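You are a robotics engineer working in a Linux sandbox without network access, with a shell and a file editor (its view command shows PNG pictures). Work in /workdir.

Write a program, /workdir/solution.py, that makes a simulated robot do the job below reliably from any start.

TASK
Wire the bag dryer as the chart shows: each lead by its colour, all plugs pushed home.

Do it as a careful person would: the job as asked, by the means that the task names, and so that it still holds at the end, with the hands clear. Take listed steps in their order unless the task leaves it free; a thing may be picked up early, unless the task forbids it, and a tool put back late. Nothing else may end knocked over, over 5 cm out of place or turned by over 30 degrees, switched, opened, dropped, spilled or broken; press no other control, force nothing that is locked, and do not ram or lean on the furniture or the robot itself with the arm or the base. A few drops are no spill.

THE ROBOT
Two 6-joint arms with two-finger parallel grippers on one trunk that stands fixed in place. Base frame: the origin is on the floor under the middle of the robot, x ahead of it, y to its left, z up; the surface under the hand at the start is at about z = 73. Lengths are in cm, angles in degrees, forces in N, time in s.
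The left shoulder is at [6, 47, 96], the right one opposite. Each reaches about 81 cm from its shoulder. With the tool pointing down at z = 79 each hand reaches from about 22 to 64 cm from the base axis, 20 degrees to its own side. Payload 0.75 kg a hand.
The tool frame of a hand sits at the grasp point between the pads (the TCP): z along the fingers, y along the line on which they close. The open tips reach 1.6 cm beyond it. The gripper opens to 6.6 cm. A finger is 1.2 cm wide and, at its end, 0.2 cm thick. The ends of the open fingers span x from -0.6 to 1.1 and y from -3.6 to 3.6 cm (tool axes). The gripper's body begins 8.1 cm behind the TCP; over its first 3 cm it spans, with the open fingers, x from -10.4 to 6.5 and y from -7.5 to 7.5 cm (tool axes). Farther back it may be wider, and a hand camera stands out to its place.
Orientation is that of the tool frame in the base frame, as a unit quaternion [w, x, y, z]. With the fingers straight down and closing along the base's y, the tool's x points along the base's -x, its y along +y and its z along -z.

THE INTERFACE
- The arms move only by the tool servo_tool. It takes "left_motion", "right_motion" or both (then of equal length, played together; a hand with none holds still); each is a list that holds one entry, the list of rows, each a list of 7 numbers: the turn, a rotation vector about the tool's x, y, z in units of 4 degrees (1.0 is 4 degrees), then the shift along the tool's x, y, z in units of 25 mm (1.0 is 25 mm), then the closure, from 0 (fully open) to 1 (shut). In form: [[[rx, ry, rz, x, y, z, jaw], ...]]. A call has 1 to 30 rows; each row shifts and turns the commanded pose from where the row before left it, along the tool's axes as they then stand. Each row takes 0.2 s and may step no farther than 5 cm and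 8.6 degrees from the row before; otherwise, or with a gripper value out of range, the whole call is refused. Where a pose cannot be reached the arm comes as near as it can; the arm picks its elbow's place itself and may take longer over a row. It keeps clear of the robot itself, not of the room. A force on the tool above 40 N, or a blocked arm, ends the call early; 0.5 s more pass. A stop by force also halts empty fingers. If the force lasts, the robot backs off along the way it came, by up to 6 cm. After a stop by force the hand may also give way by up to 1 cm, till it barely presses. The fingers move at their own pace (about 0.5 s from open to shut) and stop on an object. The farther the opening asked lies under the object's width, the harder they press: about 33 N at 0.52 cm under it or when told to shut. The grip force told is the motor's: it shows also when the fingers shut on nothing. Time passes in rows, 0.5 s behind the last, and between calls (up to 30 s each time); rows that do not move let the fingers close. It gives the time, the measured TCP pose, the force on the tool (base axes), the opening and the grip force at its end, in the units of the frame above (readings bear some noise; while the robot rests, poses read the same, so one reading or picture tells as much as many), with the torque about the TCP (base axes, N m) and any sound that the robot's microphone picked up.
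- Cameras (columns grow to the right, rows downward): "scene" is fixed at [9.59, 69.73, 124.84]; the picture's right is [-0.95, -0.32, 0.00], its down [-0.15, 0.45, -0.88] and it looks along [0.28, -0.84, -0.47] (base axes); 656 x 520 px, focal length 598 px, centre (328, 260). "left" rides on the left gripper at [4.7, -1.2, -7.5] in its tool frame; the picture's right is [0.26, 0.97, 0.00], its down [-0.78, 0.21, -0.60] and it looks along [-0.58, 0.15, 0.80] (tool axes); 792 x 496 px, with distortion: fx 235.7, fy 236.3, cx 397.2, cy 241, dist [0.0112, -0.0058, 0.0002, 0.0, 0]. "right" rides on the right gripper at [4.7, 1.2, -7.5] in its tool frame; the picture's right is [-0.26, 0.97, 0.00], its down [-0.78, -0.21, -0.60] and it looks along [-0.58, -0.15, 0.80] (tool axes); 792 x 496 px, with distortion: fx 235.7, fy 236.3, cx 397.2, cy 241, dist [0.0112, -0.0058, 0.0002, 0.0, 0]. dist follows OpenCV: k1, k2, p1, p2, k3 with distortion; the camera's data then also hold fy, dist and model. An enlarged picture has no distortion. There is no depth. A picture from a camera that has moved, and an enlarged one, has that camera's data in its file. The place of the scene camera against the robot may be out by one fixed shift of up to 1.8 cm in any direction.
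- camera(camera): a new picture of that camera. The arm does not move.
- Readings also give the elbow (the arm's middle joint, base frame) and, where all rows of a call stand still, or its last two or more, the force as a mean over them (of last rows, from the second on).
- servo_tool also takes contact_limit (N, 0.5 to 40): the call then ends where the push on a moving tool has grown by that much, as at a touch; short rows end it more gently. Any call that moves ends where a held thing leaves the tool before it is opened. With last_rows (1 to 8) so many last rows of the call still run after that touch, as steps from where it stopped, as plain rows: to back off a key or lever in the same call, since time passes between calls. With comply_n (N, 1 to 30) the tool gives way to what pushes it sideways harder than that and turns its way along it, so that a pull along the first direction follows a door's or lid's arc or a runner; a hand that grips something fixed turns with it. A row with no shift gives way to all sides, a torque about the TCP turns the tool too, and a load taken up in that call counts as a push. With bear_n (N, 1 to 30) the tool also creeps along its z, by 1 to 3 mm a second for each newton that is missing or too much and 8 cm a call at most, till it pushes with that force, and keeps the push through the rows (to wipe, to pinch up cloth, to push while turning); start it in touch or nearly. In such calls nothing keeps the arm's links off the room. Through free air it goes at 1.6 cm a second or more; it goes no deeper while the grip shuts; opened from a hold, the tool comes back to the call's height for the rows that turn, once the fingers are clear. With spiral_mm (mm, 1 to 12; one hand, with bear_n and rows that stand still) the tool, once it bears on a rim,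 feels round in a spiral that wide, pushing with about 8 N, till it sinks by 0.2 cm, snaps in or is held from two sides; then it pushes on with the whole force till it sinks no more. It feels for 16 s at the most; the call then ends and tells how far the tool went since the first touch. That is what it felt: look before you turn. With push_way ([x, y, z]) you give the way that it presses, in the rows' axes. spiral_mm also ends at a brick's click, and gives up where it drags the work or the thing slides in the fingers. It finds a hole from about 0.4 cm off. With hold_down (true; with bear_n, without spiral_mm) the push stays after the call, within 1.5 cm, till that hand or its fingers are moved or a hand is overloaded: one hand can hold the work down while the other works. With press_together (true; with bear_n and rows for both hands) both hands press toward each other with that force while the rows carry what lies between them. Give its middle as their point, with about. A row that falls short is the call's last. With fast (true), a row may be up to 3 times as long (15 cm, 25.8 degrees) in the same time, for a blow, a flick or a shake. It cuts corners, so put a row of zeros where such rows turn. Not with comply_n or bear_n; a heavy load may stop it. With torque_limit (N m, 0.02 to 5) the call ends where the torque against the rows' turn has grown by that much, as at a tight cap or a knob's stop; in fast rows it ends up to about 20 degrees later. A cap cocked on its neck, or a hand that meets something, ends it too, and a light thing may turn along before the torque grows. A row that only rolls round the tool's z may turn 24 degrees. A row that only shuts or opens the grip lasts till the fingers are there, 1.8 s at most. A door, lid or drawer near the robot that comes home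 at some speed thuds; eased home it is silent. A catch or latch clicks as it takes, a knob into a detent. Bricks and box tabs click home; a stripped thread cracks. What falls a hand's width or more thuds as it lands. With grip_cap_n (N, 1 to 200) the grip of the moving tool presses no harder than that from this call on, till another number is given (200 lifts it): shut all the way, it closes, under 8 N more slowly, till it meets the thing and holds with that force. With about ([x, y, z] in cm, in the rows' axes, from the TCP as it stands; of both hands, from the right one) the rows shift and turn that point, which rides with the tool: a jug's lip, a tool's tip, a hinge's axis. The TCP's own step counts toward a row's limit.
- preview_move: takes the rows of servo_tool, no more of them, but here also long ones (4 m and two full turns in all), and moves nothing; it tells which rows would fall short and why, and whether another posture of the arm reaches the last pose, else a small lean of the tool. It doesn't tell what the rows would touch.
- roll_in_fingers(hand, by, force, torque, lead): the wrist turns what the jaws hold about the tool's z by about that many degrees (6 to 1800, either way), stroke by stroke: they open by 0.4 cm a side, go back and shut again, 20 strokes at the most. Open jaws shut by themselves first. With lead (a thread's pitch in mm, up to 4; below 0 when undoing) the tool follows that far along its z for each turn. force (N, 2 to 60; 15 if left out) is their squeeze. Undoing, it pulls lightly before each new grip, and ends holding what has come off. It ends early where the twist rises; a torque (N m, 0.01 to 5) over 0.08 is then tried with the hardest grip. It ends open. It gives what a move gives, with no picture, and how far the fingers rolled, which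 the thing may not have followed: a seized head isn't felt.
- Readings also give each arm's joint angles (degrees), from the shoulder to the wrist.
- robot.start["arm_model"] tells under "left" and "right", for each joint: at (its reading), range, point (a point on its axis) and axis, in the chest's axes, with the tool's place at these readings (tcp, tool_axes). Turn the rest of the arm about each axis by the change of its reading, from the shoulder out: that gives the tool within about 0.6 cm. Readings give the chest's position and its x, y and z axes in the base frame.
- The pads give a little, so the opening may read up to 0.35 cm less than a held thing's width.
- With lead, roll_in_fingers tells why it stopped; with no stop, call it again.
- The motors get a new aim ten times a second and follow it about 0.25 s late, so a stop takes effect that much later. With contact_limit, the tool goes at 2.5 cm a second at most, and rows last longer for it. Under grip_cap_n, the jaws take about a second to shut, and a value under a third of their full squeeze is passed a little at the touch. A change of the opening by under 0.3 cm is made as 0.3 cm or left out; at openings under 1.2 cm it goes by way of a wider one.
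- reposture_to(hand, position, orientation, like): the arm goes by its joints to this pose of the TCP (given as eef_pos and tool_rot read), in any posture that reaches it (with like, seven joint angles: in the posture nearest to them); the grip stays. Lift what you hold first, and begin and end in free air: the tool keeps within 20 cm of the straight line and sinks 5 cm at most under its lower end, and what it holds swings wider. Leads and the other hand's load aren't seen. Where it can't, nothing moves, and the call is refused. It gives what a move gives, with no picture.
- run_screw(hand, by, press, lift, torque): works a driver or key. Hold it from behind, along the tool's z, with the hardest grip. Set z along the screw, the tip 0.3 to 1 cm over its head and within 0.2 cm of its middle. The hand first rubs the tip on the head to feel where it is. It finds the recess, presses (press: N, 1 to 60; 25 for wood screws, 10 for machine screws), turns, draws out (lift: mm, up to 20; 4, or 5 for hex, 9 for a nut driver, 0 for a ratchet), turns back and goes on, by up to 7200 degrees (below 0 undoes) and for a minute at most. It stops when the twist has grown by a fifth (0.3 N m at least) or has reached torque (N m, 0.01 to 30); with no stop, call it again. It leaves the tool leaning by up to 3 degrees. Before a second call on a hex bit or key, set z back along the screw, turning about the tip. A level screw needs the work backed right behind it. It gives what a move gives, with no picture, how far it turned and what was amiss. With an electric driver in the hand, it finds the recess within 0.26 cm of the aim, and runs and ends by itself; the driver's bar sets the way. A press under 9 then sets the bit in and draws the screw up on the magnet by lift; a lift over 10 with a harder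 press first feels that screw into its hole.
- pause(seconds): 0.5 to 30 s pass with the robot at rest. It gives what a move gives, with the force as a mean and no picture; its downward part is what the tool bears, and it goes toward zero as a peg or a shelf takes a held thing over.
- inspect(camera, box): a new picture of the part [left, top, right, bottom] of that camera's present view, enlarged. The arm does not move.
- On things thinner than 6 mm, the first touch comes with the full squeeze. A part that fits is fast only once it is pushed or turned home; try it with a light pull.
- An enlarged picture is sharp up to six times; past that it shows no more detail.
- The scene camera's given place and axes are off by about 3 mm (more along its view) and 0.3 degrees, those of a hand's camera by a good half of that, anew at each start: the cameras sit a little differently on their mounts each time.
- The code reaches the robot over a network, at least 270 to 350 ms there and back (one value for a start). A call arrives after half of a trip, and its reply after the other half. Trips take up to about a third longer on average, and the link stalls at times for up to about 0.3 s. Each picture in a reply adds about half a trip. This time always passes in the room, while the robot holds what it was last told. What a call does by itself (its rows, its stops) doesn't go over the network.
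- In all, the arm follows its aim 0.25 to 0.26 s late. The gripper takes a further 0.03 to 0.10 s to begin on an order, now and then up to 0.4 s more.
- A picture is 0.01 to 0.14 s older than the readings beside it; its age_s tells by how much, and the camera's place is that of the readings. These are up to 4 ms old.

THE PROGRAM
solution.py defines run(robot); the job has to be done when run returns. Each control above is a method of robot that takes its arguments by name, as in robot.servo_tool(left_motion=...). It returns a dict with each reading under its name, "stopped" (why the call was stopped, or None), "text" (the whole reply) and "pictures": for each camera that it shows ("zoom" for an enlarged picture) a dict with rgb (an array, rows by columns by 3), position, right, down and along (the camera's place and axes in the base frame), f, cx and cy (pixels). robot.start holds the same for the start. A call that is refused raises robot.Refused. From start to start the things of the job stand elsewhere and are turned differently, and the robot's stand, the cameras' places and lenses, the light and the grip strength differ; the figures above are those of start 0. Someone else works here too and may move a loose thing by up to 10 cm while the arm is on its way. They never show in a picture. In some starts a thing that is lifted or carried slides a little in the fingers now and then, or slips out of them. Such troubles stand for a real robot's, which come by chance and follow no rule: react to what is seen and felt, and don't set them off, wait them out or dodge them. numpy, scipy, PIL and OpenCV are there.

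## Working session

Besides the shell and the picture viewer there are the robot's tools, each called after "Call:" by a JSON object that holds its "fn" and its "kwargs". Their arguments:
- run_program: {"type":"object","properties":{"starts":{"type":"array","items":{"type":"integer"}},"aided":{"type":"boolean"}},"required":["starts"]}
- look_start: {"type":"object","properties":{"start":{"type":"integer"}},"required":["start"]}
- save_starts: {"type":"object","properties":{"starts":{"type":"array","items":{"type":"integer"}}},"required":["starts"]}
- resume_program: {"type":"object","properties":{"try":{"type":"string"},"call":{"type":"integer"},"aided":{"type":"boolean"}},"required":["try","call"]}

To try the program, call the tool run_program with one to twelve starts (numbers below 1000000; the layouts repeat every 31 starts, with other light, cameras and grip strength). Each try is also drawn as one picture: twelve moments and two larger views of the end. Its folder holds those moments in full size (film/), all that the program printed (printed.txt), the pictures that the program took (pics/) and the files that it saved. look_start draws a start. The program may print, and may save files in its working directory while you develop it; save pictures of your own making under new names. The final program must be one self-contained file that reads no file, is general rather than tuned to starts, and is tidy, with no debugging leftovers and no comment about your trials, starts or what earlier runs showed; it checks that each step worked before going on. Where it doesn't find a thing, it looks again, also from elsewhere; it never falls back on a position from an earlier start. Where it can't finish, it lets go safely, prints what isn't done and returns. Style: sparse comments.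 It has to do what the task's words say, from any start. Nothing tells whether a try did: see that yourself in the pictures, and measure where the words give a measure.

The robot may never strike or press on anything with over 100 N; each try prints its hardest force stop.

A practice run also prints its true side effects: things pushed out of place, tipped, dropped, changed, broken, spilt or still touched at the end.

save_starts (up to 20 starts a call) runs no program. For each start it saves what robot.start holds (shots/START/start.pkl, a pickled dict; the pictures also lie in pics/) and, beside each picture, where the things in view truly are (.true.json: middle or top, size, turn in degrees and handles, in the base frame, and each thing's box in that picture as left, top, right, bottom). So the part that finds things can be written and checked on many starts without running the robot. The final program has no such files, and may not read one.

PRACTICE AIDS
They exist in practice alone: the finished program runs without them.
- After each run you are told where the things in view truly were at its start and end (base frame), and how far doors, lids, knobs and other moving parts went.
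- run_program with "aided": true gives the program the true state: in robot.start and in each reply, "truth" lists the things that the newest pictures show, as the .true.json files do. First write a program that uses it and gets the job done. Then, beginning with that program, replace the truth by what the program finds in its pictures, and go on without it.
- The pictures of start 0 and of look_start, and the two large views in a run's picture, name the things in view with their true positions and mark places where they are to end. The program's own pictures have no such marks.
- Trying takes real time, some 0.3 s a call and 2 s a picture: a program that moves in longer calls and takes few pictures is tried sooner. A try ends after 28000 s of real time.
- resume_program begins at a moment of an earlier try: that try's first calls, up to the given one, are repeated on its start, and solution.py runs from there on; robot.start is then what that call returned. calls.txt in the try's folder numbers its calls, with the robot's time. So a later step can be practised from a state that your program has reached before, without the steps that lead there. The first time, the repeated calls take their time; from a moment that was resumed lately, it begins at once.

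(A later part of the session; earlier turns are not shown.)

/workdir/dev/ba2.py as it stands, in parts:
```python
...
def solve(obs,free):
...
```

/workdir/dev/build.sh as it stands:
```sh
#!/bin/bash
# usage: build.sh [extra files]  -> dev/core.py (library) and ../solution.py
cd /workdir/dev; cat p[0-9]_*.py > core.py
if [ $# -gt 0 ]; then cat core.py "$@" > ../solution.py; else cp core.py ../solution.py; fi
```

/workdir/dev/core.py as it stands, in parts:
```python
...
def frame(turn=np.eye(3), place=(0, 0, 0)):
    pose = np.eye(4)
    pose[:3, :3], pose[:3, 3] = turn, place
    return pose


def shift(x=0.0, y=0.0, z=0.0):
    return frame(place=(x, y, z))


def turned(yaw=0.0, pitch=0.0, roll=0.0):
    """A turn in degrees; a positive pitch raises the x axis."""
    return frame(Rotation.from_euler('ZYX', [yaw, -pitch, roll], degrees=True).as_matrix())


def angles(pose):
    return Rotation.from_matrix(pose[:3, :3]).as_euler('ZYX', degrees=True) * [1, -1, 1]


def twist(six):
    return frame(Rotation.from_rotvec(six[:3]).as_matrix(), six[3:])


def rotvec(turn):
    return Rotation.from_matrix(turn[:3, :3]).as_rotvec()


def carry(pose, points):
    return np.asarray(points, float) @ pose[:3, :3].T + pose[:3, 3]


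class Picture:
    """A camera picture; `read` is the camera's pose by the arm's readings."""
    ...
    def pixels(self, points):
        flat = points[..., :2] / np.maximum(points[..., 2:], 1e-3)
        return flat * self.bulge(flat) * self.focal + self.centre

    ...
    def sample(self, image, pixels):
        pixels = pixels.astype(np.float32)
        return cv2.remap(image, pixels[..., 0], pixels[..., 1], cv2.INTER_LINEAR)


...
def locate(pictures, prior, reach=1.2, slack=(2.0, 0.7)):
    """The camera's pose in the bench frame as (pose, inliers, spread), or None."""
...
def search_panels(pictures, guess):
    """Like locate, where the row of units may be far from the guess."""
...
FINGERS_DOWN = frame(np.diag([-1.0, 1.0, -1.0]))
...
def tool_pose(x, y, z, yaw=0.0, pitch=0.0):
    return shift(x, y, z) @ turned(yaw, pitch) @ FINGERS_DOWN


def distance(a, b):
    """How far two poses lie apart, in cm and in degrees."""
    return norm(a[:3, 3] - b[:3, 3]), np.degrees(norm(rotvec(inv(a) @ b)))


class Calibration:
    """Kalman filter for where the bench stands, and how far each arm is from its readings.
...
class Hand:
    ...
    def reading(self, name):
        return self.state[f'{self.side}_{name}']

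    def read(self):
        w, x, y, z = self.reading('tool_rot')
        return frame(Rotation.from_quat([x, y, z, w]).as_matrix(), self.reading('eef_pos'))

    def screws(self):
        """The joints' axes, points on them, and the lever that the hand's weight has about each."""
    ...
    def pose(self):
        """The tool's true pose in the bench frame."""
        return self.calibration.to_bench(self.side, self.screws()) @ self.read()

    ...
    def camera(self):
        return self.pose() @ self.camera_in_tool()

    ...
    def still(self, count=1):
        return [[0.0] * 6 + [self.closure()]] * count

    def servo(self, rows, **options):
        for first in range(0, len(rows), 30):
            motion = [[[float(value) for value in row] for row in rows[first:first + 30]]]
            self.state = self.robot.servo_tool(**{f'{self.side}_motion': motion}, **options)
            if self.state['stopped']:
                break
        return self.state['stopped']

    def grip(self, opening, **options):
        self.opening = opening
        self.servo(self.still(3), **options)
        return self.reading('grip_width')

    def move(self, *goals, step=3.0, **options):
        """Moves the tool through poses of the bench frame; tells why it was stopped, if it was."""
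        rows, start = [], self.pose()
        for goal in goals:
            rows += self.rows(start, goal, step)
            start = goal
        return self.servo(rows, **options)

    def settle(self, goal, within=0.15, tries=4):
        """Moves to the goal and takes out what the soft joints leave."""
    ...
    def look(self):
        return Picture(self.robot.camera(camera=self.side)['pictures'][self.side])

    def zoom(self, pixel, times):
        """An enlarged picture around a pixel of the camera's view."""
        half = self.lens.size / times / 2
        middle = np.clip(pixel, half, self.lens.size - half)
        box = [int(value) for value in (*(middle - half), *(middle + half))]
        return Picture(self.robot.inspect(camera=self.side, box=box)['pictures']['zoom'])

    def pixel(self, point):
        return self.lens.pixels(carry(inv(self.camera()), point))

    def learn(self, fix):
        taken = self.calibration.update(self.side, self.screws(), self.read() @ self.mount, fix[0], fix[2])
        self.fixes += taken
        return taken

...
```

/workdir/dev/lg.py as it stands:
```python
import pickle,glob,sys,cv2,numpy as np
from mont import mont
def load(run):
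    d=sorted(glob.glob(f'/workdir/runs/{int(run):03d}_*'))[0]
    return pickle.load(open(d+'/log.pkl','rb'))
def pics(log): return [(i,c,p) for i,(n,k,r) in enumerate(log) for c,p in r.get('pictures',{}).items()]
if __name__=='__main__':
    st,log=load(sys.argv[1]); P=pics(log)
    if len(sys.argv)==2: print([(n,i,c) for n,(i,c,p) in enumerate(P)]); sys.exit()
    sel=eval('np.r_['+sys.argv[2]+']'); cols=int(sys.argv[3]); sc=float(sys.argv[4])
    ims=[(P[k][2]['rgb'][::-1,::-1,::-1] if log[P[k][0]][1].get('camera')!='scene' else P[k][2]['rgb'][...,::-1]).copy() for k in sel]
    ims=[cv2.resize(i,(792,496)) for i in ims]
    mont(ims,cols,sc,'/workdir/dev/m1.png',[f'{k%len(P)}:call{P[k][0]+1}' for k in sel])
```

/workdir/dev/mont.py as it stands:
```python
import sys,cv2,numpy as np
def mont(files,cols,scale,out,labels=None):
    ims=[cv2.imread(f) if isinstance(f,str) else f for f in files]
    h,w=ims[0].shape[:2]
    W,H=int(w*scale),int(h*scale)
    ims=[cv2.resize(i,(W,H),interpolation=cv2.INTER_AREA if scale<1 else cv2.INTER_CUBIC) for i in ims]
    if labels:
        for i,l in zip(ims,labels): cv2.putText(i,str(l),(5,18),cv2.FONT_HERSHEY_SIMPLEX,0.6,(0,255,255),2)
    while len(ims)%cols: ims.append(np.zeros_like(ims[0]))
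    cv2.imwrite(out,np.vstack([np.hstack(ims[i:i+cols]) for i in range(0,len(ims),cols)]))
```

View /workdir/dev/m1.png

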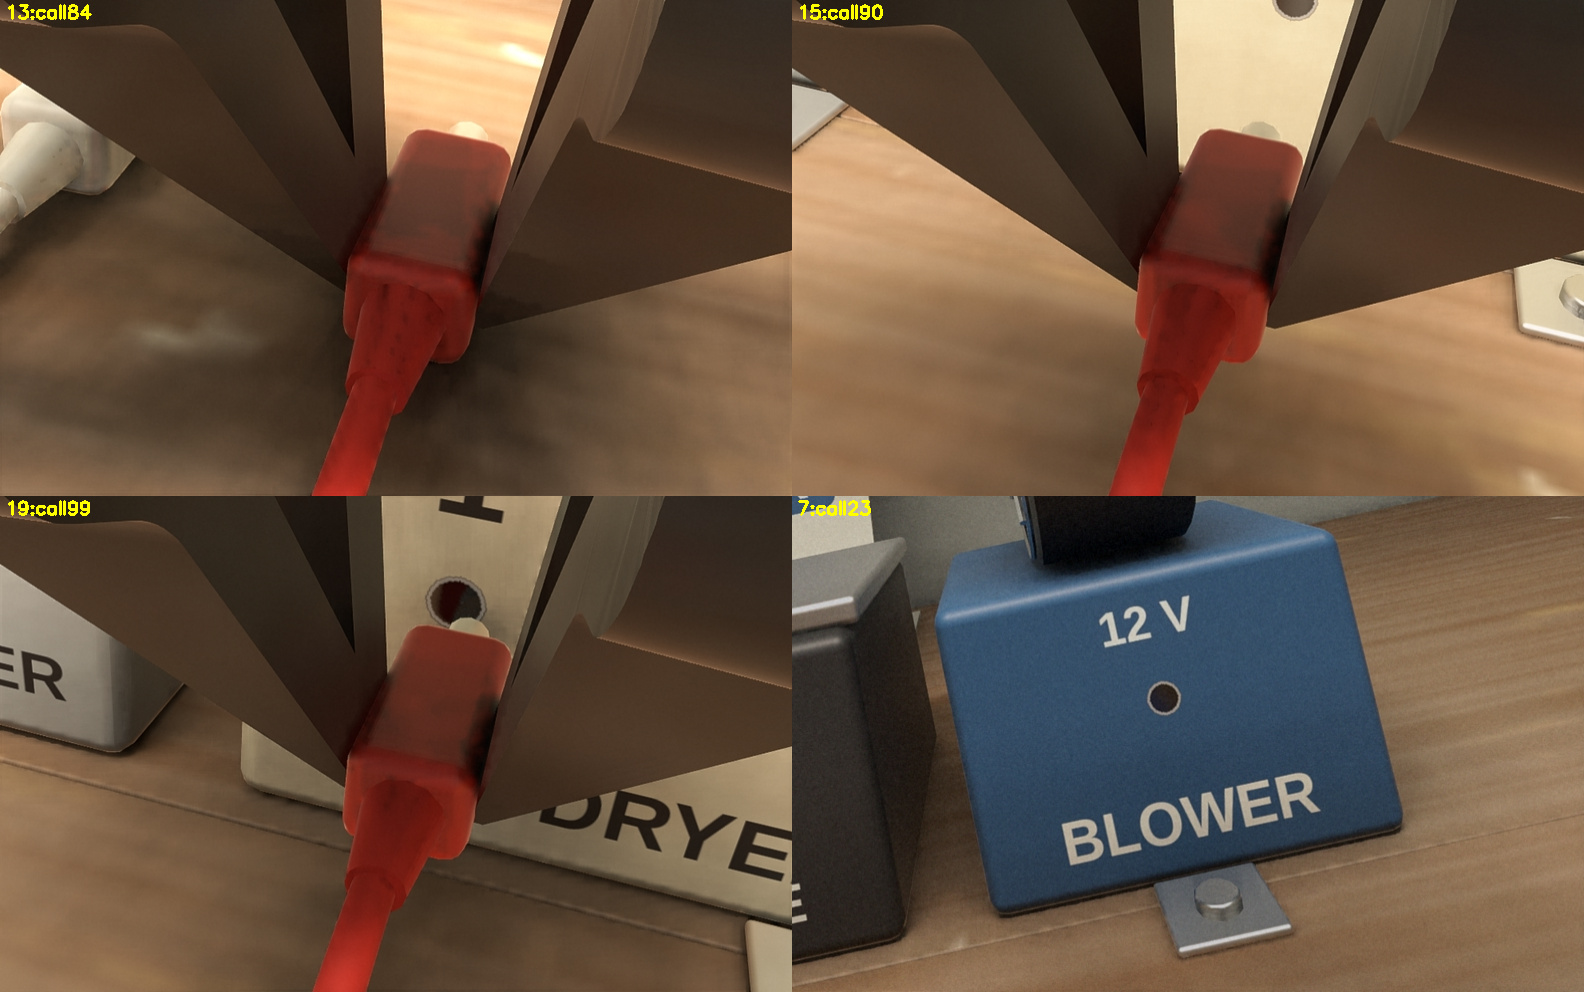

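```bash
cd /workdir/dev; cat > t8.py <<'E'
from replay import *
import sys
st,log=load(sys.argv[1]); side=sys.argv[2]
h=Hand(Dummy(st),side,Calibration()); cmd=h.read(); prevq=None; prev=h.read(); pJ=None
for i,(n,k,r) in enumerate(log):
    if n!='servo_tool' or side+'_motion' not in k: continue
    for row in k[side+'_motion'][0]: cmd=cmd@frame(Rotation.from_rotvec(np.radians(np.array(row[:3])*4)).as_matrix(),np.array(row[3:6])*2.5)
    h.state=r; T=h.read(); A,P,_=h.screws()
    J=np.vstack([A.T,np.cross(A,T[:3,3]-P).T])
    lag=np.degrees(np.linalg.solve(J,np.r_[rotvec(cmd[:3,:3]@T[:3,:3].T),cmd[:3,3]-T[:3,3]]))
    dq=np.degrees(np.linalg.solve(J,np.r_[rotvec(T[:3,:3]@prev[:3,:3].T),T[:3,3]-prev[:3,3]])); prev=T
    print(i+1,'lag',lag,'dq',dq.clip(-9,9),'F',h.reading('force'),r['stopped'] or '')
E
python3 t8.py 6 left | cut -c1-140
```

```text
2 lag [ 0.16 -0.23  0.35 -0.67 -0.32  0.32] dq [ 3.78  7.98  9.   -9.   -9.    9.  ] F [0.3, -2.6, -1.0] 
3 lag [ 0.05 -0.2   0.18 -0.18 -0.17  0.23] dq [ 0.11 -0.03  0.17 -0.5  -0.16  0.1 ] F [1.5, -3.0, -0.8] 
5 lag [-0.26  0.36  0.53  0.31  0.03 -0.7 ] dq [-9.    5.42  9.   -9.   -9.    4.57] F [0.3, 0.8, 0.9] 
6 lag [-0.2   0.36  0.43  0.21  0.12 -0.58] dq [-0.06  0.01  0.09  0.09 -0.09 -0.11] F [-0.1, 0.4, 1.1] 
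8 lag [-0.1   0.95 -1.09  0.69  0.32 -0.38] dq [ 9.    9.   -9.    9.    9.    2.57] F [-0.8, 2.8, 1.6] 
9 lag [-0.09  0.84 -0.84  0.59  0.19 -0.34] dq [-0.01  0.11 -0.26  0.1   0.13 -0.04] F [-0.9, 2.3, 0.8] 
25 lag [-0.06  0.9  -0.73  0.32 -0.36 -0.44] dq [-7.54  9.   -9.    9.    0.64 -9.  ] F [-2.1, 1.8, -0.1] 
26 lag [-0.16  0.71 -0.65  0.15 -0.09 -0.39] dq [ 0.    0.28 -0.25  0.22 -0.23 -0.21] F [-1.6, 2.0, 1.4] 
27 lag [-0.19  0.58 -0.47  0.13 -0.14 -0.39] dq [-0.07  0.22 -0.34  0.06  0.08 -0.15] F [-1.4, 2.4, 2.1] 
28 lag [-0.24  0.54 -0.38  0.19  0.04 -0.51] dq [-0.05  0.12 -0.25 -0.01 -0.15 -0.04] F [-1.4, 3.2, 0.7] 
29 lag [-0.2   0.63 -0.49  0.19  0.07 -0.47] dq [-0.14 -0.   -0.06  0.05  0.   -0.19] F [-2.2, 2.0, 1.0] 
30 lag [-0.24  0.52 -0.45  0.23  0.12 -0.56] dq [-0.06  0.2  -0.21  0.01 -0.01 -0.07] F [-2.8, 2.6, 0.4] 
31 lag [-0.14  0.41 -0.21  0.16  0.05 -0.38] dq [ 0.    0.02 -0.07  0.02  0.04 -0.03] F [-1.8, 3.4, 0.3] 
32 lag [-0.04  0.3  -0.    0.1  -0.   -0.21] dq [-0.    0.02 -0.04  0.01  0.02 -0.02] F [-1.3, 0.8, 0.7] 
33 lag [ 0.08  0.12  0.37 -0.11 -0.28  0.02] dq [-0.02  0.1  -0.2   0.16  0.25 -0.07] F [0.3, -0.6, 0.3] 
34 lag [ 0.2   0.07  0.4  -0.15 -0.14  0.02] dq [-0.02 -0.04  0.13 -0.01 -0.17  0.15] F [0.8, -1.6, 0.7] 
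35 lag [ 0.2   0.02  0.51 -0.17 -0.19  0.05] dq [ 0.1  -0.03  0.06 -0.03  0.01  0.12] F [1.4, -0.7, 0.0] 
36 lag [ 0.19 -0.03  0.55 -0.2  -0.08  0.04] dq [ 0.11 -0.04  0.12 -0.02 -0.14  0.17] F [0.7, -2.0, 0.4] 
37 lag [ 0.15 -0.14  0.45 -0.02 -0.15 -0.25] dq [ 0.13  0.02  0.26 -0.23  0.04  0.44] F [0.5, -0.4, 0.0] 
38 lag [ 0.2  -0.2   0.56 -0.05 -0.16 -0.18] dq [ 0.06 -0.02  0.06 -0.03 -0.02  0.08] F [0.9, -1.3, -0.1] 
39 lag [ 0.1  -0.44  0.59  0.01 -0.35 -0.19] dq [ 0.03  0.11  0.23 -0.11  0.05  0.04] F [1.1, -2.8, 0.2] 
40 lag [ 0.05 -0.53  0.57 -0.06 -0.39 -0.1 ] dq [-0.01 -0.04  0.29  0.01 -0.11 -0.07] F [2.2, -1.6, -1.3] 
41 lag [-0.02 -0.66  0.67 -0.04 -0.39 -0.18] dq [ 0.    0.    0.16 -0.08 -0.14  0.11] F [1.6, -2.5, -1.1] 
42 lag [-0.08 -0.76  0.45 -0.01 -0.25 -0.23] dq [-0.   -0.03  0.49 -0.09 -0.29  0.08] F [0.8, -2.9, -0.8] 
43 lag [-0.12 -0.87  0.53 -0.14 -0.37 -0.16] dq [-0.02 -0.02  0.19  0.07 -0.02 -0.04] F [1.6, -3.5, -1.9] 
44 lag [-0.06 -0.72  0.25 -0.09 -0.23 -0.19] dq [ 0.01 -0.02  0.02  0.    0.01  0.01] F [0.3, -1.1, -0.7] 
45 lag [-0.02 -0.5  -0.21  0.17  0.16 -0.33] dq [ 0.02 -0.09  0.19 -0.2  -0.25  0.1 ] F [0.7, -0.1, -0.5] 
46 lag [ 0.04 -0.37 -0.41  0.2   0.24 -0.31] dq [ 0.   -0.   -0.07  0.03  0.06 -0.04] F [-0.1, 0.1, -0.9] 
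47 lag [ 0.15 -0.26 -0.41  0.14  0.17 -0.24] dq [-0.05  0.02 -0.27  0.11  0.22 -0.09] F [-0.5, 1.3, -0.4] 
48 lag [ 0.05 -0.11 -0.32  0.15  0.05 -0.3 ] dq [ 0.17 -0.01 -0.36  0.04  0.26  0.02] F [-1.5, 1.6, -0.3] 
49 lag [ 0.1   0.01 -0.26  0.03 -0.   -0.24] dq [ 0.01  0.01 -0.33  0.18  0.2  -0.09] F [0.2, 1.7, 0.2] 
50 lag [ 0.12  0.13 -0.5   0.24  0.11 -0.52] dq [ 0.04  0.01 -0.03 -0.16  0.03  0.26] F [-1.1, 1.9, 0.4] 
51 lag [ 0.11  0.32 -0.48  0.19  0.3  -0.37] dq [ 0.07 -0.05 -0.29  0.11 -0.05 -0.17] F [-1.8, 2.1, -0.3] 
52 lag [ 0.07  0.19 -0.37  0.24  0.19 -0.43] dq [ 0.04  0.01 -0.12  0.01  0.22 -0.03] F [-2.0, 2.2, 0.3] 
53 lag [ 0.06  0.05 -0.31  0.27  0.25 -0.49] dq [ 0.    0.02 -0.07  0.02  0.04 -0.03] F [-0.5, 0.8, 0.0] 
54 lag [ 0.05 -0.04 -0.29  0.3   0.31 -0.54] dq [ 0.01 -0.02 -0.03  0.02  0.05 -0.03] F [-1.1, 0.6, 0.7] 
55 lag [ 0.05 -0.17 -0.22  0.22  0.24 -0.48] dq [-0.01  0.02 -0.08  0.14  0.18 -0.15] F [0.0, 0.0, 0.8] 
56 lag [ 0.02 -0.32 -0.14  0.29  0.16 -0.68] dq [ 0.03  0.03 -0.08 -0.02  0.19  0.12] F [0.7, 0.0, -0.3] 
57 lag [ 0.01 -0.21 -0.11  0.23  0.02 -0.59] dq [ 0.01  0.   -0.03  0.01  0.02 -0.01] F [-1.0, 1.4, 0.1] 
58 lag [ 0.02 -0.09 -0.05  0.15 -0.12 -0.47] dq [-0.   -0.   -0.05  0.02  0.04 -0.03] F [-0.7, 0.9, 0.3] 
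59 lag [ 0.05  0.09 -0.17  0.08 -0.03 -0.28] dq [-0.03 -0.06  0.13  0.02 -0.2  -0.11] F [-0.8, 0.6, 0.3] 
60 lag [ 0.06  0.17 -0.07 -0.04 -0.08 -0.15] dq [-0.01  0.03 -0.09  0.06 -0.06 -0.04] F [-0.5, -0.3, 1.3] 
61 lag [ 0.08  0.26 -0.05 -0.1  -0.18 -0.06] dq [-0.01  0.02 -0.02 -0.   -0.01 -0.01] F [-0.7, 1.8, 1.8] 
62 lag [ 0.    0.39 -0.1   0.03 -0.25 -0.19] dq [ 0.08 -0.01  0.06 -0.18 -0.04  0.22] F [-1.1, 1.7, 1.0] 
63 lag [ 0.1   0.49 -0.03 -0.16 -0.06 -0.09] dq [-0.1   0.01 -0.06  0.14 -0.3  -0.02] F [0.6, 0.1, 2.1] 
64 lag [ 0.06  0.55  0.02 -0.02 -0.14 -0.19] dq [ 0.04  0.05 -0.04 -0.2  -0.03  0.19] F [1.1, -0.1, 0.0] 
65 lag [ 0.05  0.54  0.   -0.01 -0.12 -0.22] dq [ 0.01  0.01  0.02 -0.02 -0.03  0.03] F [-0.3, 0.8, 1.2] 
66 lag [ 0.06  0.54 -0.05  0.01 -0.05 -0.12] dq [-0.01 -0.    0.05 -0.01 -0.07 -0.1 ] F [-0.9, 1.0, 1.5] 
67 lag [ 0.06  0.54 -0.12  0.04  0.02 -0.17] dq [-0.   -0.    0.07 -0.03 -0.06  0.04] F [-1.0, 0.8, 1.2] 
68 lag [ 0.07  0.45 -0.   -0.13 -0.1   0.22] dq [-0.    0.1  -0.12  0.18  0.12 -0.38] F [-0.7, 1.8, 0.9] 
69 lag [ 0.19  0.69 -0.55 -0.63  0.09  0.65] dq [ 6.62  4.4  -4.64 -0.46  2.12  5.4 ] F [-1.6, 2.2, 1.0] 
70 lag [ 0.26  0.37 -0.07 -0.36 -0.24  0.55] dq [ 0.01  0.7  -0.87 -0.77  0.45  0.51] F [-1.3, 2.4, 0.1] 
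71 lag [ 0.26  0.11  0.23  0.08 -0.08 -0.1 ] dq [ 0.07 -0.05  0.2  -0.17 -0.51  0.55] F [1.0, -2.3, 0.8] 
72 lag [ 0.2  -0.19  0.28  0.08 -0.09 -0.07] dq [ 0.05  0.04  0.24  0.43  0.18 -0.68] F [0.0, -0.1, -0.1] 
75 lag [ 0.15  0.4   0.21 -0.29 -0.81  0.3 ] dq [ 0.07  1.8  -0.19 -0.8  -1.32  1.43] F [0.0, 1.2, 1.2] 
76 lag [-0.05  0.54  0.02  0.02 -0.62  0.16] dq [ 0.09  0.46  0.12 -0.74 -0.89  0.55] F [-0.8, 2.4, 1.2] 
77 lag [-0.13  0.42  0.07  0.18 -0.5   0.12] dq [-0.13  0.25 -0.22  0.14  0.07 -0.12] F [-0.3, 1.4, 0.9] 
78 lag [-0.16  0.85 -0.12  0.04 -0.89  0.42] dq [-0.03  0.45  0.06 -0.13 -0.2   0.31] F [-4.2, 6.9, 10.6] 
79 lag [-0.24  1.12 -0.02 -0.03 -1.21  0.39] dq [ 0.04  0.16 -0.27 -0.09 -0.07  0.33] F [-7.5, 8.3, 13.5] 
82 lag [-0.01  1.11 -0.1   0.28 -0.3   0.43] dq [-0.23  0.01  0.08 -0.32 -0.9  -0.03] F [-2.4, 4.0, 8.9] 
85 lag [ 0.07 -1.08  0.49 -0.17  0.19  0.42] dq [-0.09 -1.66 -0.13  2.35  3.26 -2.53] F [2.2, -3.3, -2.2] 
86 lag [ 0.2  -1.23  0.71 -0.32 -0.49  0.07] dq [-7.67 -3.75  3.52 -0.13 -3.72 -5.58] F [1.3, -4.0, -1.7] 
87 lag [ 0.29 -1.38  0.73 -0.39 -0.69  0.02] dq [ 0.09 -0.13  0.04 -0.19 -0.36 -0.18] F [2.3, -2.7, -1.5] 
88 lag [ 0.34 -1.31  0.74 -0.23 -0.59  0.31] dq [ 0.04 -0.22 -0.02 -0.22 -0.3  -0.36] F [1.2, -1.1, -1.9] 
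91 lag [ 0.12  0.5  -0.35  0.15  0.17 -0.09] dq [-1.7   0.1  -2.43  1.19  0.07 -2.7 ] F [-0.5, 1.9, 1.9] 
92 lag [-0.    0.53 -0.32 -0.17  0.09  0.46] dq [-0.04  1.77 -1.22  0.63  0.87 -0.91] F [-1.7, 3.2, 0.3] 
93 lag [-0.04  0.41 -0.03 -0.48 -0.22  0.82] dq [-0.13  0.15 -0.23 -0.01  0.2   0.18] F [-1.9, 1.9, 1.7] 
96 lag [ 0.11  0.44 -0.48 -0.11 -0.05 -0.13] dq [-2.58  2.44 -4.43  1.13  0.88 -3.02] F [-2.4, 2.5, 1.0] 
97 lag [ 0.08  0.2  -0.1  -0.35 -0.17  0.21] dq [ 0.18  0.28 -0.91  0.62  0.28 -1.33] F [-2.5, 3.6, 0.5] 
```

```bash
cd /workdir/dev; cat > t9.py <<'E'
from replay import *
import itertools
from mont import mont
def parts(d):
    L,W,H,r,sl,r0,r1=d
    k=np.arange(200)+.5; zz=1-2*k/200; ph=k*2.39996; S=np.c_[np.sqrt(1-zz**2)*np.cos(ph),np.sqrt(1-zz**2)*np.sin(ph),zz]
    S=np.vstack([S]+[np.insert(np.c_[np.cos(t),np.sin(t)],a,0,1) for a in range(3) for t in [np.linspace(0,2*np.pi,24,endpoint=False)+1e-3]])
    body=np.sign(S+1e-9)*[L/2-r,W/2-r,H/2-r]+r*S-[L/2,0,0]
    t=np.linspace(0,2*np.pi,32,endpoint=False); ring=lambda x,r:np.c_[0*t+x,r*np.cos(t),r*np.sin(t)]
    return body,np.vstack([ring(-L,r0),ring(-L-sl,r1)]),np.vstack([ring(-L-sl,.2),ring(-L-sl-1.5,.2)]),np.vstack([ring(0,.275),ring(1,.275)])
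out=[]
for i,h,ps in walk(6):
    if i in(72,79,82,97):
        p=ps[1]; C=h.fix[0]
        if i<90: T=inv(C)@shift(-10.83,1.5,.6)@turned(-.7)
        d=[2.6,1.3,1.2,.2,1.2,.42,.27]
        # fit by hand picked chroma edge
        f=p.rgb.astype(np.float32)+6; red=np.log(f[...,0]/f[...,1]); red=cv2.GaussianBlur(red,(0,0),.8)
        for it in range(12):
            H=[]
            for P in parts(d):
                px=p.pixels(carry(T,P)); idx=cv2.convexHull(px.astype(np.float32),returnPoints=False)[:,0]; H.append((P[idx],px[idx]))
            X=[];N=[];U=[]
            for a in(0,1):
                P,px=H[a]; s=np.r_[0,np.cumsum(norm(np.roll(px,-1,0)-px,axis=1))]
                for t in np.arange(0,s[-1],5):
                    j=np.searchsorted(s,t,'right')-1; w=(t-s[j])/(s[j+1]-s[j]); k=(j+1)%len(P); u=px[j]*(1-w)+px[k]*w; e=px[k]-px[j]; n=np.array([e[1],-e[0]])/norm(e)
                    if any(cv2.pointPolygonTest(H[b][1].astype(np.float32),tuple(u+2*n),True)>-2 for b in range(3) if b!=a): continue
                    X.append(P[j]*(1-w)+P[k]*w);N.append(n);U.append(u)
            X,N,U=map(np.array,(X,N,U)); R=25 if it<4 else 8; tt=np.arange(-R,R+1)
            pr=p.sample(red,U[:,None]+N[:,None]*tt[None,:,None]); g=pr[:,:-2]-pr[:,2:]; j=g[:,1:-1].argmax(1)+1; a,b,c=[g[np.arange(len(g)),j+o] for o in(-1,0,1)]
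            off=tt[1:-1][j]+np.clip((a-c)/(2*(a-2*b+c)-1e-9),-1,1); E=U+N*off[:,None]; ok=b>.12
            fun=lambda x:np.r_[(((p.pixels(carry(T@twist(x),X))-E)*N).sum(1))[ok],x/[.01,.01,.01,.3,.3,.3]]
            x=least_squares(fun,np.zeros(6),loss='cauchy',f_scale=1.5).x; T=T@twist(x)
        W=C@T; print(i,W[:3,3],angles(W),'in tool',(h.mount@T)[:3,3],angles(inv(turned(0,25)@FINGERS_DOWN).T.T@np.eye(4)@np.eye(4)) if 0 else angles(turned(0,25)@FINGERS_DOWN@h.mount@T),np.median(abs(off[ok])))
        im=cv2.resize(p.rgb[...,::-1],None,fx=3,fy=3,interpolation=cv2.INTER_CUBIC)
        for P,px in H: cv2.polylines(im,[((px*3+1)*16).astype(np.int32)],True,(0,255,0),1,cv2.LINE_AA,4)
        for e in E[ok]: cv2.circle(im,tuple((e*3+1).astype(int)),2,(255,255,0),-1)
        c=(H[0][1].mean(0)*3).astype(int); out.append(np.pad(im,((600,600),(600,600),(0,0)))[c[1]+600-600:c[1]+600+450,c[0]+600-300:c[0]+600+330][::-1,::-1].copy())
mont(out,4,.75,'m1.png')
E
python3 t9.py
```

```text
72 [-10.56   1.54   0.36] [-0.07  4.29  1.06] in tool [-0.38 -0.12  4.52] [0.68 4.23 0.73] 0.7757473960518837
79 [-10.57   1.56   0.43] [-0.15  2.47  0.23] in tool [-1.45  0.08  2.31] [0.52 2.63 0.31] 0.8504017516970634
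82 [-10.68   1.25   0.49] [-0.06 -2.41  1.7 ] in tool [-1.18 -0.05  2.05] [ 0.98 -2.93  2.36] 1.047610092908144
97 [-1.06  5.8   3.68] [ 1.24 -1.04  1.06] in tool [-1.28  0.02  2.15] [ 1.57 -1.36  1.49] 1.2728038132190704
```

View /workdir/dev/m1.png

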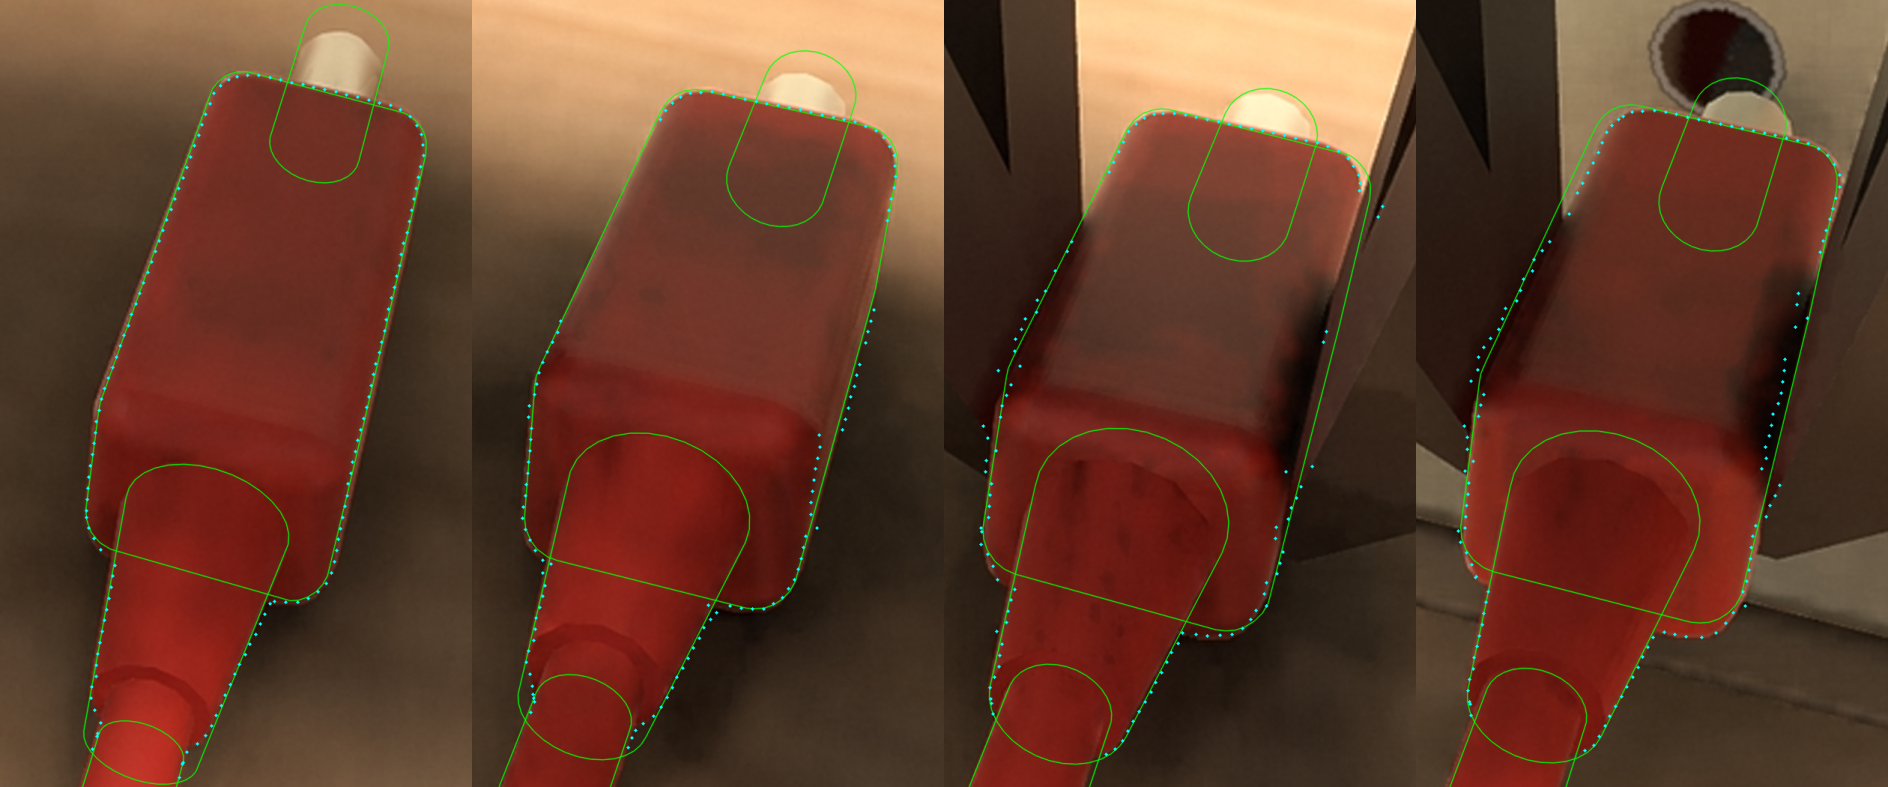

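```bash
cd /workdir/dev; cat > d_log.py <<'E'

import pickle, time, glob
np.set_printoptions(precision=2, suppress=True, linewidth=170)
RESUME = None
class Spy:
    def __init__(s, robot):
        s._r = robot; s.start = robot.start; s.log = []; s.Refused = robot.Refused; s.script = []
        if RESUME:
            s.start, log = pickle.load(open(sorted(glob.glob(f'/workdir/runs/{RESUME[0]:03d}_*'))[0] + '/log.pkl', 'rb'))
            s.script = log[:RESUME[1]]
    def __getattr__(s, name):
        f = getattr(s._r, name)
        def call(**kw):
            if s.script:
                n, k, r = s.script.pop(0)
                assert n == name, (n, name, len(s.log))
                s.log.append((n, k, r))
                if not s.script: print('--- live ---')
                return r
            r = f(**kw); s.log.append((name, kw, r)); return r
        return call
    def skip(s, hands):
        while s.script:
            n, k, r = s.script.pop(0); s.log.append((n, k, r))
            if 'left_eef_pos' in r:
                for h in hands: h.state = r
            if n == 'camera' and k['camera'] != 'scene':
                h = hands[k['camera'] == 'right']; ps = [Picture(r['pictures'][k['camera']])]
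                fix = locate(ps, h.camera()) if h.fixes else search_panels(ps, h.camera())
                if fix and len(fix[1]) >= 8: h.learn(fix)
    def save(s):
        pickle.dump((s.start, s.log), open('log.pkl', 'wb'))
def run(robot):
    spy = Spy(robot)
    try: trial(spy)
    finally: spy.save()
def extra(r):
    return [l for l in r['text'].split('\n') if not l.startswith(('left', 'right', 'chest', 't:'))]
E
cat > x2.py <<'E'
RESUME = (6, 100)
def trial(robot):
    cal = Calibration(); L, R = Hand(robot, 'left', cal), Hand(robot, 'right', cal)
    robot.skip((L, R)); h = L; h.opening = 0
    R.move(tool_pose(-9, -18, 12, 70, 45)); R.settle(tool_pose(-7, -7, 7.0, 75, 55), .3)
    def side():
        R.look(); R.zoom(R.pixel((-2, 5.8, 3.8)), 6)
        print([(t['centre'], t['yaw'], t['tilt']) for t in robot.log[-1][2]['truth'] if t['name'] == 'red plug'][:1])
    side()
    def rep(tag):
        print(tag, h.state['t'], h.pose()[:3, 3], angles(h.pose() @ FINGERS_DOWN), h.reading('force'), h.reading('grip_width'), h.state['stopped'], extra(h.state))
    rep('start')
    way = h.pose()[:3, :3].T @ [1, 0, 0]
    h.servo(h.still(3), bear_n=15, spiral_mm=5, push_way=[float(v) for v in way]); rep('spiral')
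    side(); h.look(); h.zoom(h.pixel((-1.5, 6, 4)), 6)
    h.servo(h.still(10), bear_n=28, push_way=[float(v) for v in way]); rep('bear')
    side(); h.look(); h.zoom(h.pixel((-1.5, 6, 4)), 6)
    h.grip(2.4); rep('open')
    side(); h.look(); h.zoom(h.pixel((-1.5, 6, 4)), 6)
    h.move(h.pose() @ shift(z=-4)); rep('back')
    side(); h.look(); h.zoom(h.pixel((-1.5, 6, 4)), 6)
E
./build.sh d_log.py x2.py
```

```text
(no output)
```

Call:
{"fn": "resume_program", "kwargs": {"try": "006_start0", "call": 100, "aided": true}}

```text
start 0: the program ran to its end; ended at 138 s after 25 calls; force stops 0; side effects: none; picture: runs/007_start0/film.png
truly, at the start (base frame, cm): red lead middle [24.5, 15.0, 73.2]; red plug middle [36.0, 1.5, 73.6], turned -90.0 degrees; red plug middle [35.8, 28.5, 73.6], turned -90.0 degrees; white lead middle [28.7, 13.1, 73.3]; white plug middle [37.6, 5.9, 73.6], turned -86.0 degrees; white plug middle [36.6, 21.4, 73.6], turned -86.0 degrees; yellow lead middle [32.6, -15.2, 73.3]; yellow plug middle [42.4, -9.4, 73.6], turned -102.0 degrees; yellow plug middle [39.1, -24.5, 73.6], turned -102.0 degrees; blue lead middle [26.8, -17.8, 73.2]; blue plug middle [37.7, -4.0, 73.6], turned -88.0 degrees; blue plug middle [38.5, -31.0, 73.6], turned -88.0 degrees; wiring chart middle [70.4, -0.6, 86.3], turned -88.0 degrees
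truly, at the end (base frame, cm): red lead middle [29.4, 15.1, 73.4]; red plug middle [45.4, 2.9, 73.6], turned -91.0 degrees; red plug middle [35.8, 28.5, 73.6], turned -90.0 degrees; white lead middle [28.7, 13.1, 73.3]; white plug middle [37.6, 5.9, 73.6], turned -86.0 degrees; white plug middle [36.6, 21.4, 73.6], turned -86.0 degrees; yellow lead middle [32.6, -15.2, 73.3]; yellow plug middle [42.4, -9.4, 73.6], turned -102.0 degrees; yellow plug middle [39.1, -24.5, 73.6], turned -102.0 degrees; blue lead middle [26.8, -17.8, 73.2]; blue plug middle [37.7, -4.0, 73.6], turned -88.0 degrees; blue plug middle [38.5, -31.0, 73.6], turned -88.0 degrees; wiring chart middle [70.4, -0.6, 86.3], turned -88.0 degrees
[([45.6, 5.6, 76.8], -90.0, 90)]
start 103.3 [-3.1   5.77  5.08] [-0.11 25.39 -0.65] [-2.5, 3.6, 0.5] 1.18 None []
spiral 124.2 [-3.03  4.5   5.87] [-1.32 23.52 -0.62] [-14.1, 2.8, 2.0] 1.18 None ['the left tool went since the first touch: [0.04, -0.81, 0.95]']
[([45.6, 4.5, 77.6], -91.0, 88)]
bear 129.0 [-2.96  2.82  5.04] [-3.73 21.98  0.15] [-29.2, 12.9, 3.8] 1.18 None []
[([45.6, 2.8, 76.7], -92.0, 87)]
open 132.4 [-1.15  3.32  5.61] [-2.35 23.49 -0.89] [-16.2, 4.0, 1.4] 2.4 None []
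[([45.4, 2.9, 73.6], -91.0, 90)]
back 135.6 [-1.17  4.86  7.56] [-1.88 23.37  0.43] [-1.3, -6.6, -5.8] 2.37 None []
[([45.4, 2.9, 73.6], -91.0, 90)]
```

```bash
cd /workdir/dev; python3 lg.py 7 "22,24,26,28,30,32" 2 1.0
```

```text
(no output)
```

View /workdir/dev/m1.png

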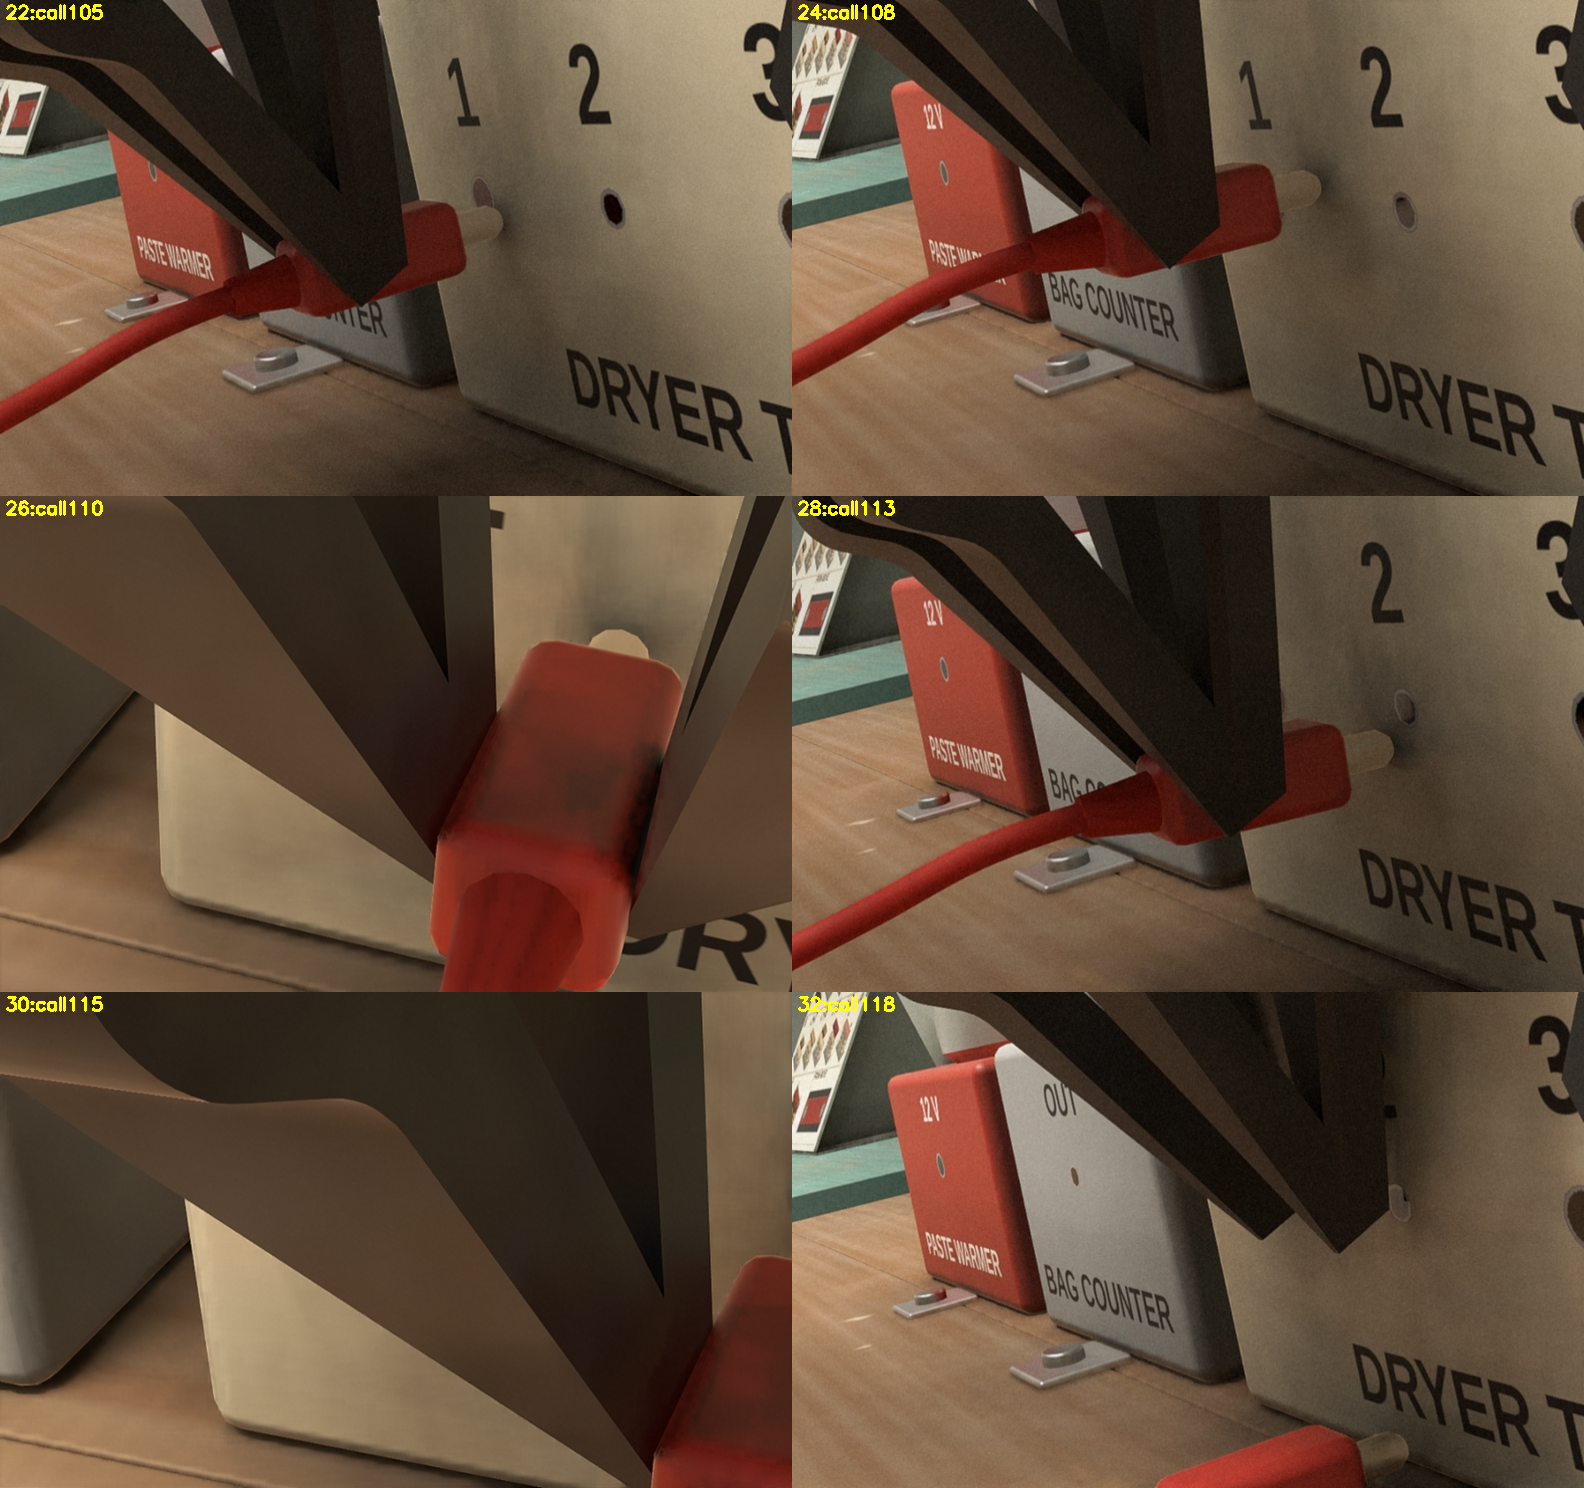

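```bash
cd /workdir/dev; cat > t10.py <<'E'
from replay import *
import sys
def series(run,side):
    st,log=load(run); h=Hand(Dummy(st),side,Calibration()); cmd=h.read(); out=[]
    for i,(n,k,r) in enumerate(log):
        if n!='servo_tool' or side+'_motion' not in k: continue
        if len(k)>1 or r['stopped']: break
        for row in k[side+'_motion'][0]: cmd=cmd@frame(Rotation.from_rotvec(np.radians(np.array(row[:3])*4)).as_matrix(),np.array(row[3:6])*2.5)
        h.state=r; T=h.read(); A,P,_=h.screws()
        J=np.vstack([A.T,np.cross(A,T[:3,3]-P).T])
        lag=np.linalg.solve(J,np.r_[rotvec(cmd[:3,:3]@T[:3,:3].T),cmd[:3,3]-T[:3,3]])
        tau=J.T@np.r_[h.reading('wrist_torque'),np.array(h.reading('force'))/100]
        out.append(np.r_[lag,tau])
    return np.array(out),J
if __name__=='__main__':
  for run,side in((6,'left'),(4,'left'),(4,'right'),(3,'left'),(3,'right')):
    D,J=series(run,side); o=[]
    for j in range(6):
        c=np.polyfit(D[:,j],-D[:,6+j],1); o.append(f'{c[0]:.0f} ({np.std(-D[:,6+j]-np.polyval(c,D[:,j])):.2f}/{D[:,6+j].std():.2f})')
    print(run,side,len(D),o)
  D,J=series(6,'left'); print(J)
E
python3 t10.py
```

```text
6 left 69 ['-6 (0.31/0.31)', '41 (0.78/0.88)', '66 (0.42/0.63)', '0 (0.10/0.10)', '14 (0.48/0.48)', '-1 (0.03/0.03)']
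4 left 13 ['36 (0.37/0.40)', '15 (0.24/0.27)', '38 (0.32/0.45)', '1 (0.09/0.09)', '1 (0.37/0.37)', '-0 (0.02/0.02)']
4 right 12 ['45 (0.34/0.38)', '30 (0.36/0.43)', '74 (0.31/0.69)', '-9 (0.16/0.17)', '23 (0.36/0.39)', '1 (0.03/0.03)']
3 left 6 ['-35 (0.33/0.34)', '-10 (0.37/0.38)', '70 (0.53/0.85)', '2 (0.03/0.03)', '21 (0.53/0.55)', '-2 (0.01/0.02)']
3 right 7 ['-101 (0.25/0.35)', '11 (0.32/0.35)', '83 (0.74/0.94)', '3 (0.09/0.10)', '16 (0.56/0.56)', '-2 (0.03/0.04)']
[[  0.     0.79   0.79  -0.51   0.86  -0.4 ]
 [  0.     0.61   0.61   0.66   0.35   0.02]
 [ -1.     0.    -0.     0.55   0.37   0.91]
 [-40.58 -11.15 -21.22 -11.84  -6.24  -0.02]
 [-39.11  14.48  27.56  -4.78  18.71   0.06]
 [ -0.   -56.01 -30.27  -5.2   -3.16  -0.01]]
```

```bash
cd /workdir/dev; cat > x3.py <<'E'
def trial(robot):
    cal = Calibration(); L, R = Hand(robot, 'left', cal), Hand(robot, 'right', cal)
    R.move(tool_pose(-17, -30, 22, 0, 40))
    def fix(h, *more):
        pics = [h.look()]
        f = search_panels(pics, h.camera()) if not h.fixes else locate(pics, h.camera())
        if f: print(h.side, len(f[1]), np.array(f[2]), np.array(distance(f[0], h.camera())), h.learn(f))
    for h in (L, R):
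        for y, z, p, yaw in ((18, 19, 40, 0), (24, 12, 50, -8), (12, 10, 45, 8)):
            h.move(tool_pose(-13, y * h.sign, z, yaw * h.sign, p)); h.servo(h.still()); fix(h)
        h.move(tool_pose(-15, 30 * h.sign, 20, 0, 30))
    B = shift(*cal.values[:3]) @ turned(cal.values[3]); print(cal.values[:4])
    plugs = [(t['name'], inv(B) @ shift(*t['centre']) @ turned(t['yaw'] + 90)) for t in robot.start['truth'] if 'plug' in t['name']]
    for h, names in ((L, ('red plug', 'white plug')), (R, ('blue plug', 'yellow plug'))):
        for name in names:
            P = max([p for n, p in plugs if n == name], key=lambda p: p[1, 3] * h.sign)
            for yaw, pitch, up in ((0, 25, 3.5), (-70 * h.sign, 35, 5), (0, 5, 4)):
                h.move(P @ tool_pose(0, 0, up + 3, yaw, pitch)); h.settle(P @ tool_pose(0, 0, up, yaw, pitch), .4); h.servo(h.still(2))
                fix(h); h.zoom(h.pixel(P[:3, 3]), 4.5)
        h.grip(0)
        y = 4 * h.sign
        h.move(tool_pose(-6, y, 9, 0, 25)); h.settle(tool_pose(-2.2, y, 6.5, 0, 25), .3)
        for k in range(6):
            h.move(shift(.6, .3 * h.sign) @ h.pose()); h.servo(h.still(2)); print(h.pose()[:3, 3], h.reading('force'), h.state['stopped'])
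            if norm(h.reading('force')) > 22: break
        h.move(shift(-7) @ h.pose()); h.settle(tool_pose(-6, 10 * h.sign, 6, 0, 25), .3); h.settle(tool_pose(-4, 10 * h.sign, 2.4, 0, 25), .3)
        for k in range(6):
            h.move(shift(z=-.5) @ h.pose()); h.servo(h.still(2)); print(h.pose()[:3, 3], h.reading('force'), h.state['stopped'])
            if norm(h.reading('force')) > 22: break
        h.move(shift(z=8) @ h.pose()); h.move(tool_pose(-15, 30 * h.sign, 20, 0, 30))
E
./build.sh d_log.py x3.py
```

```text
(no output)
```

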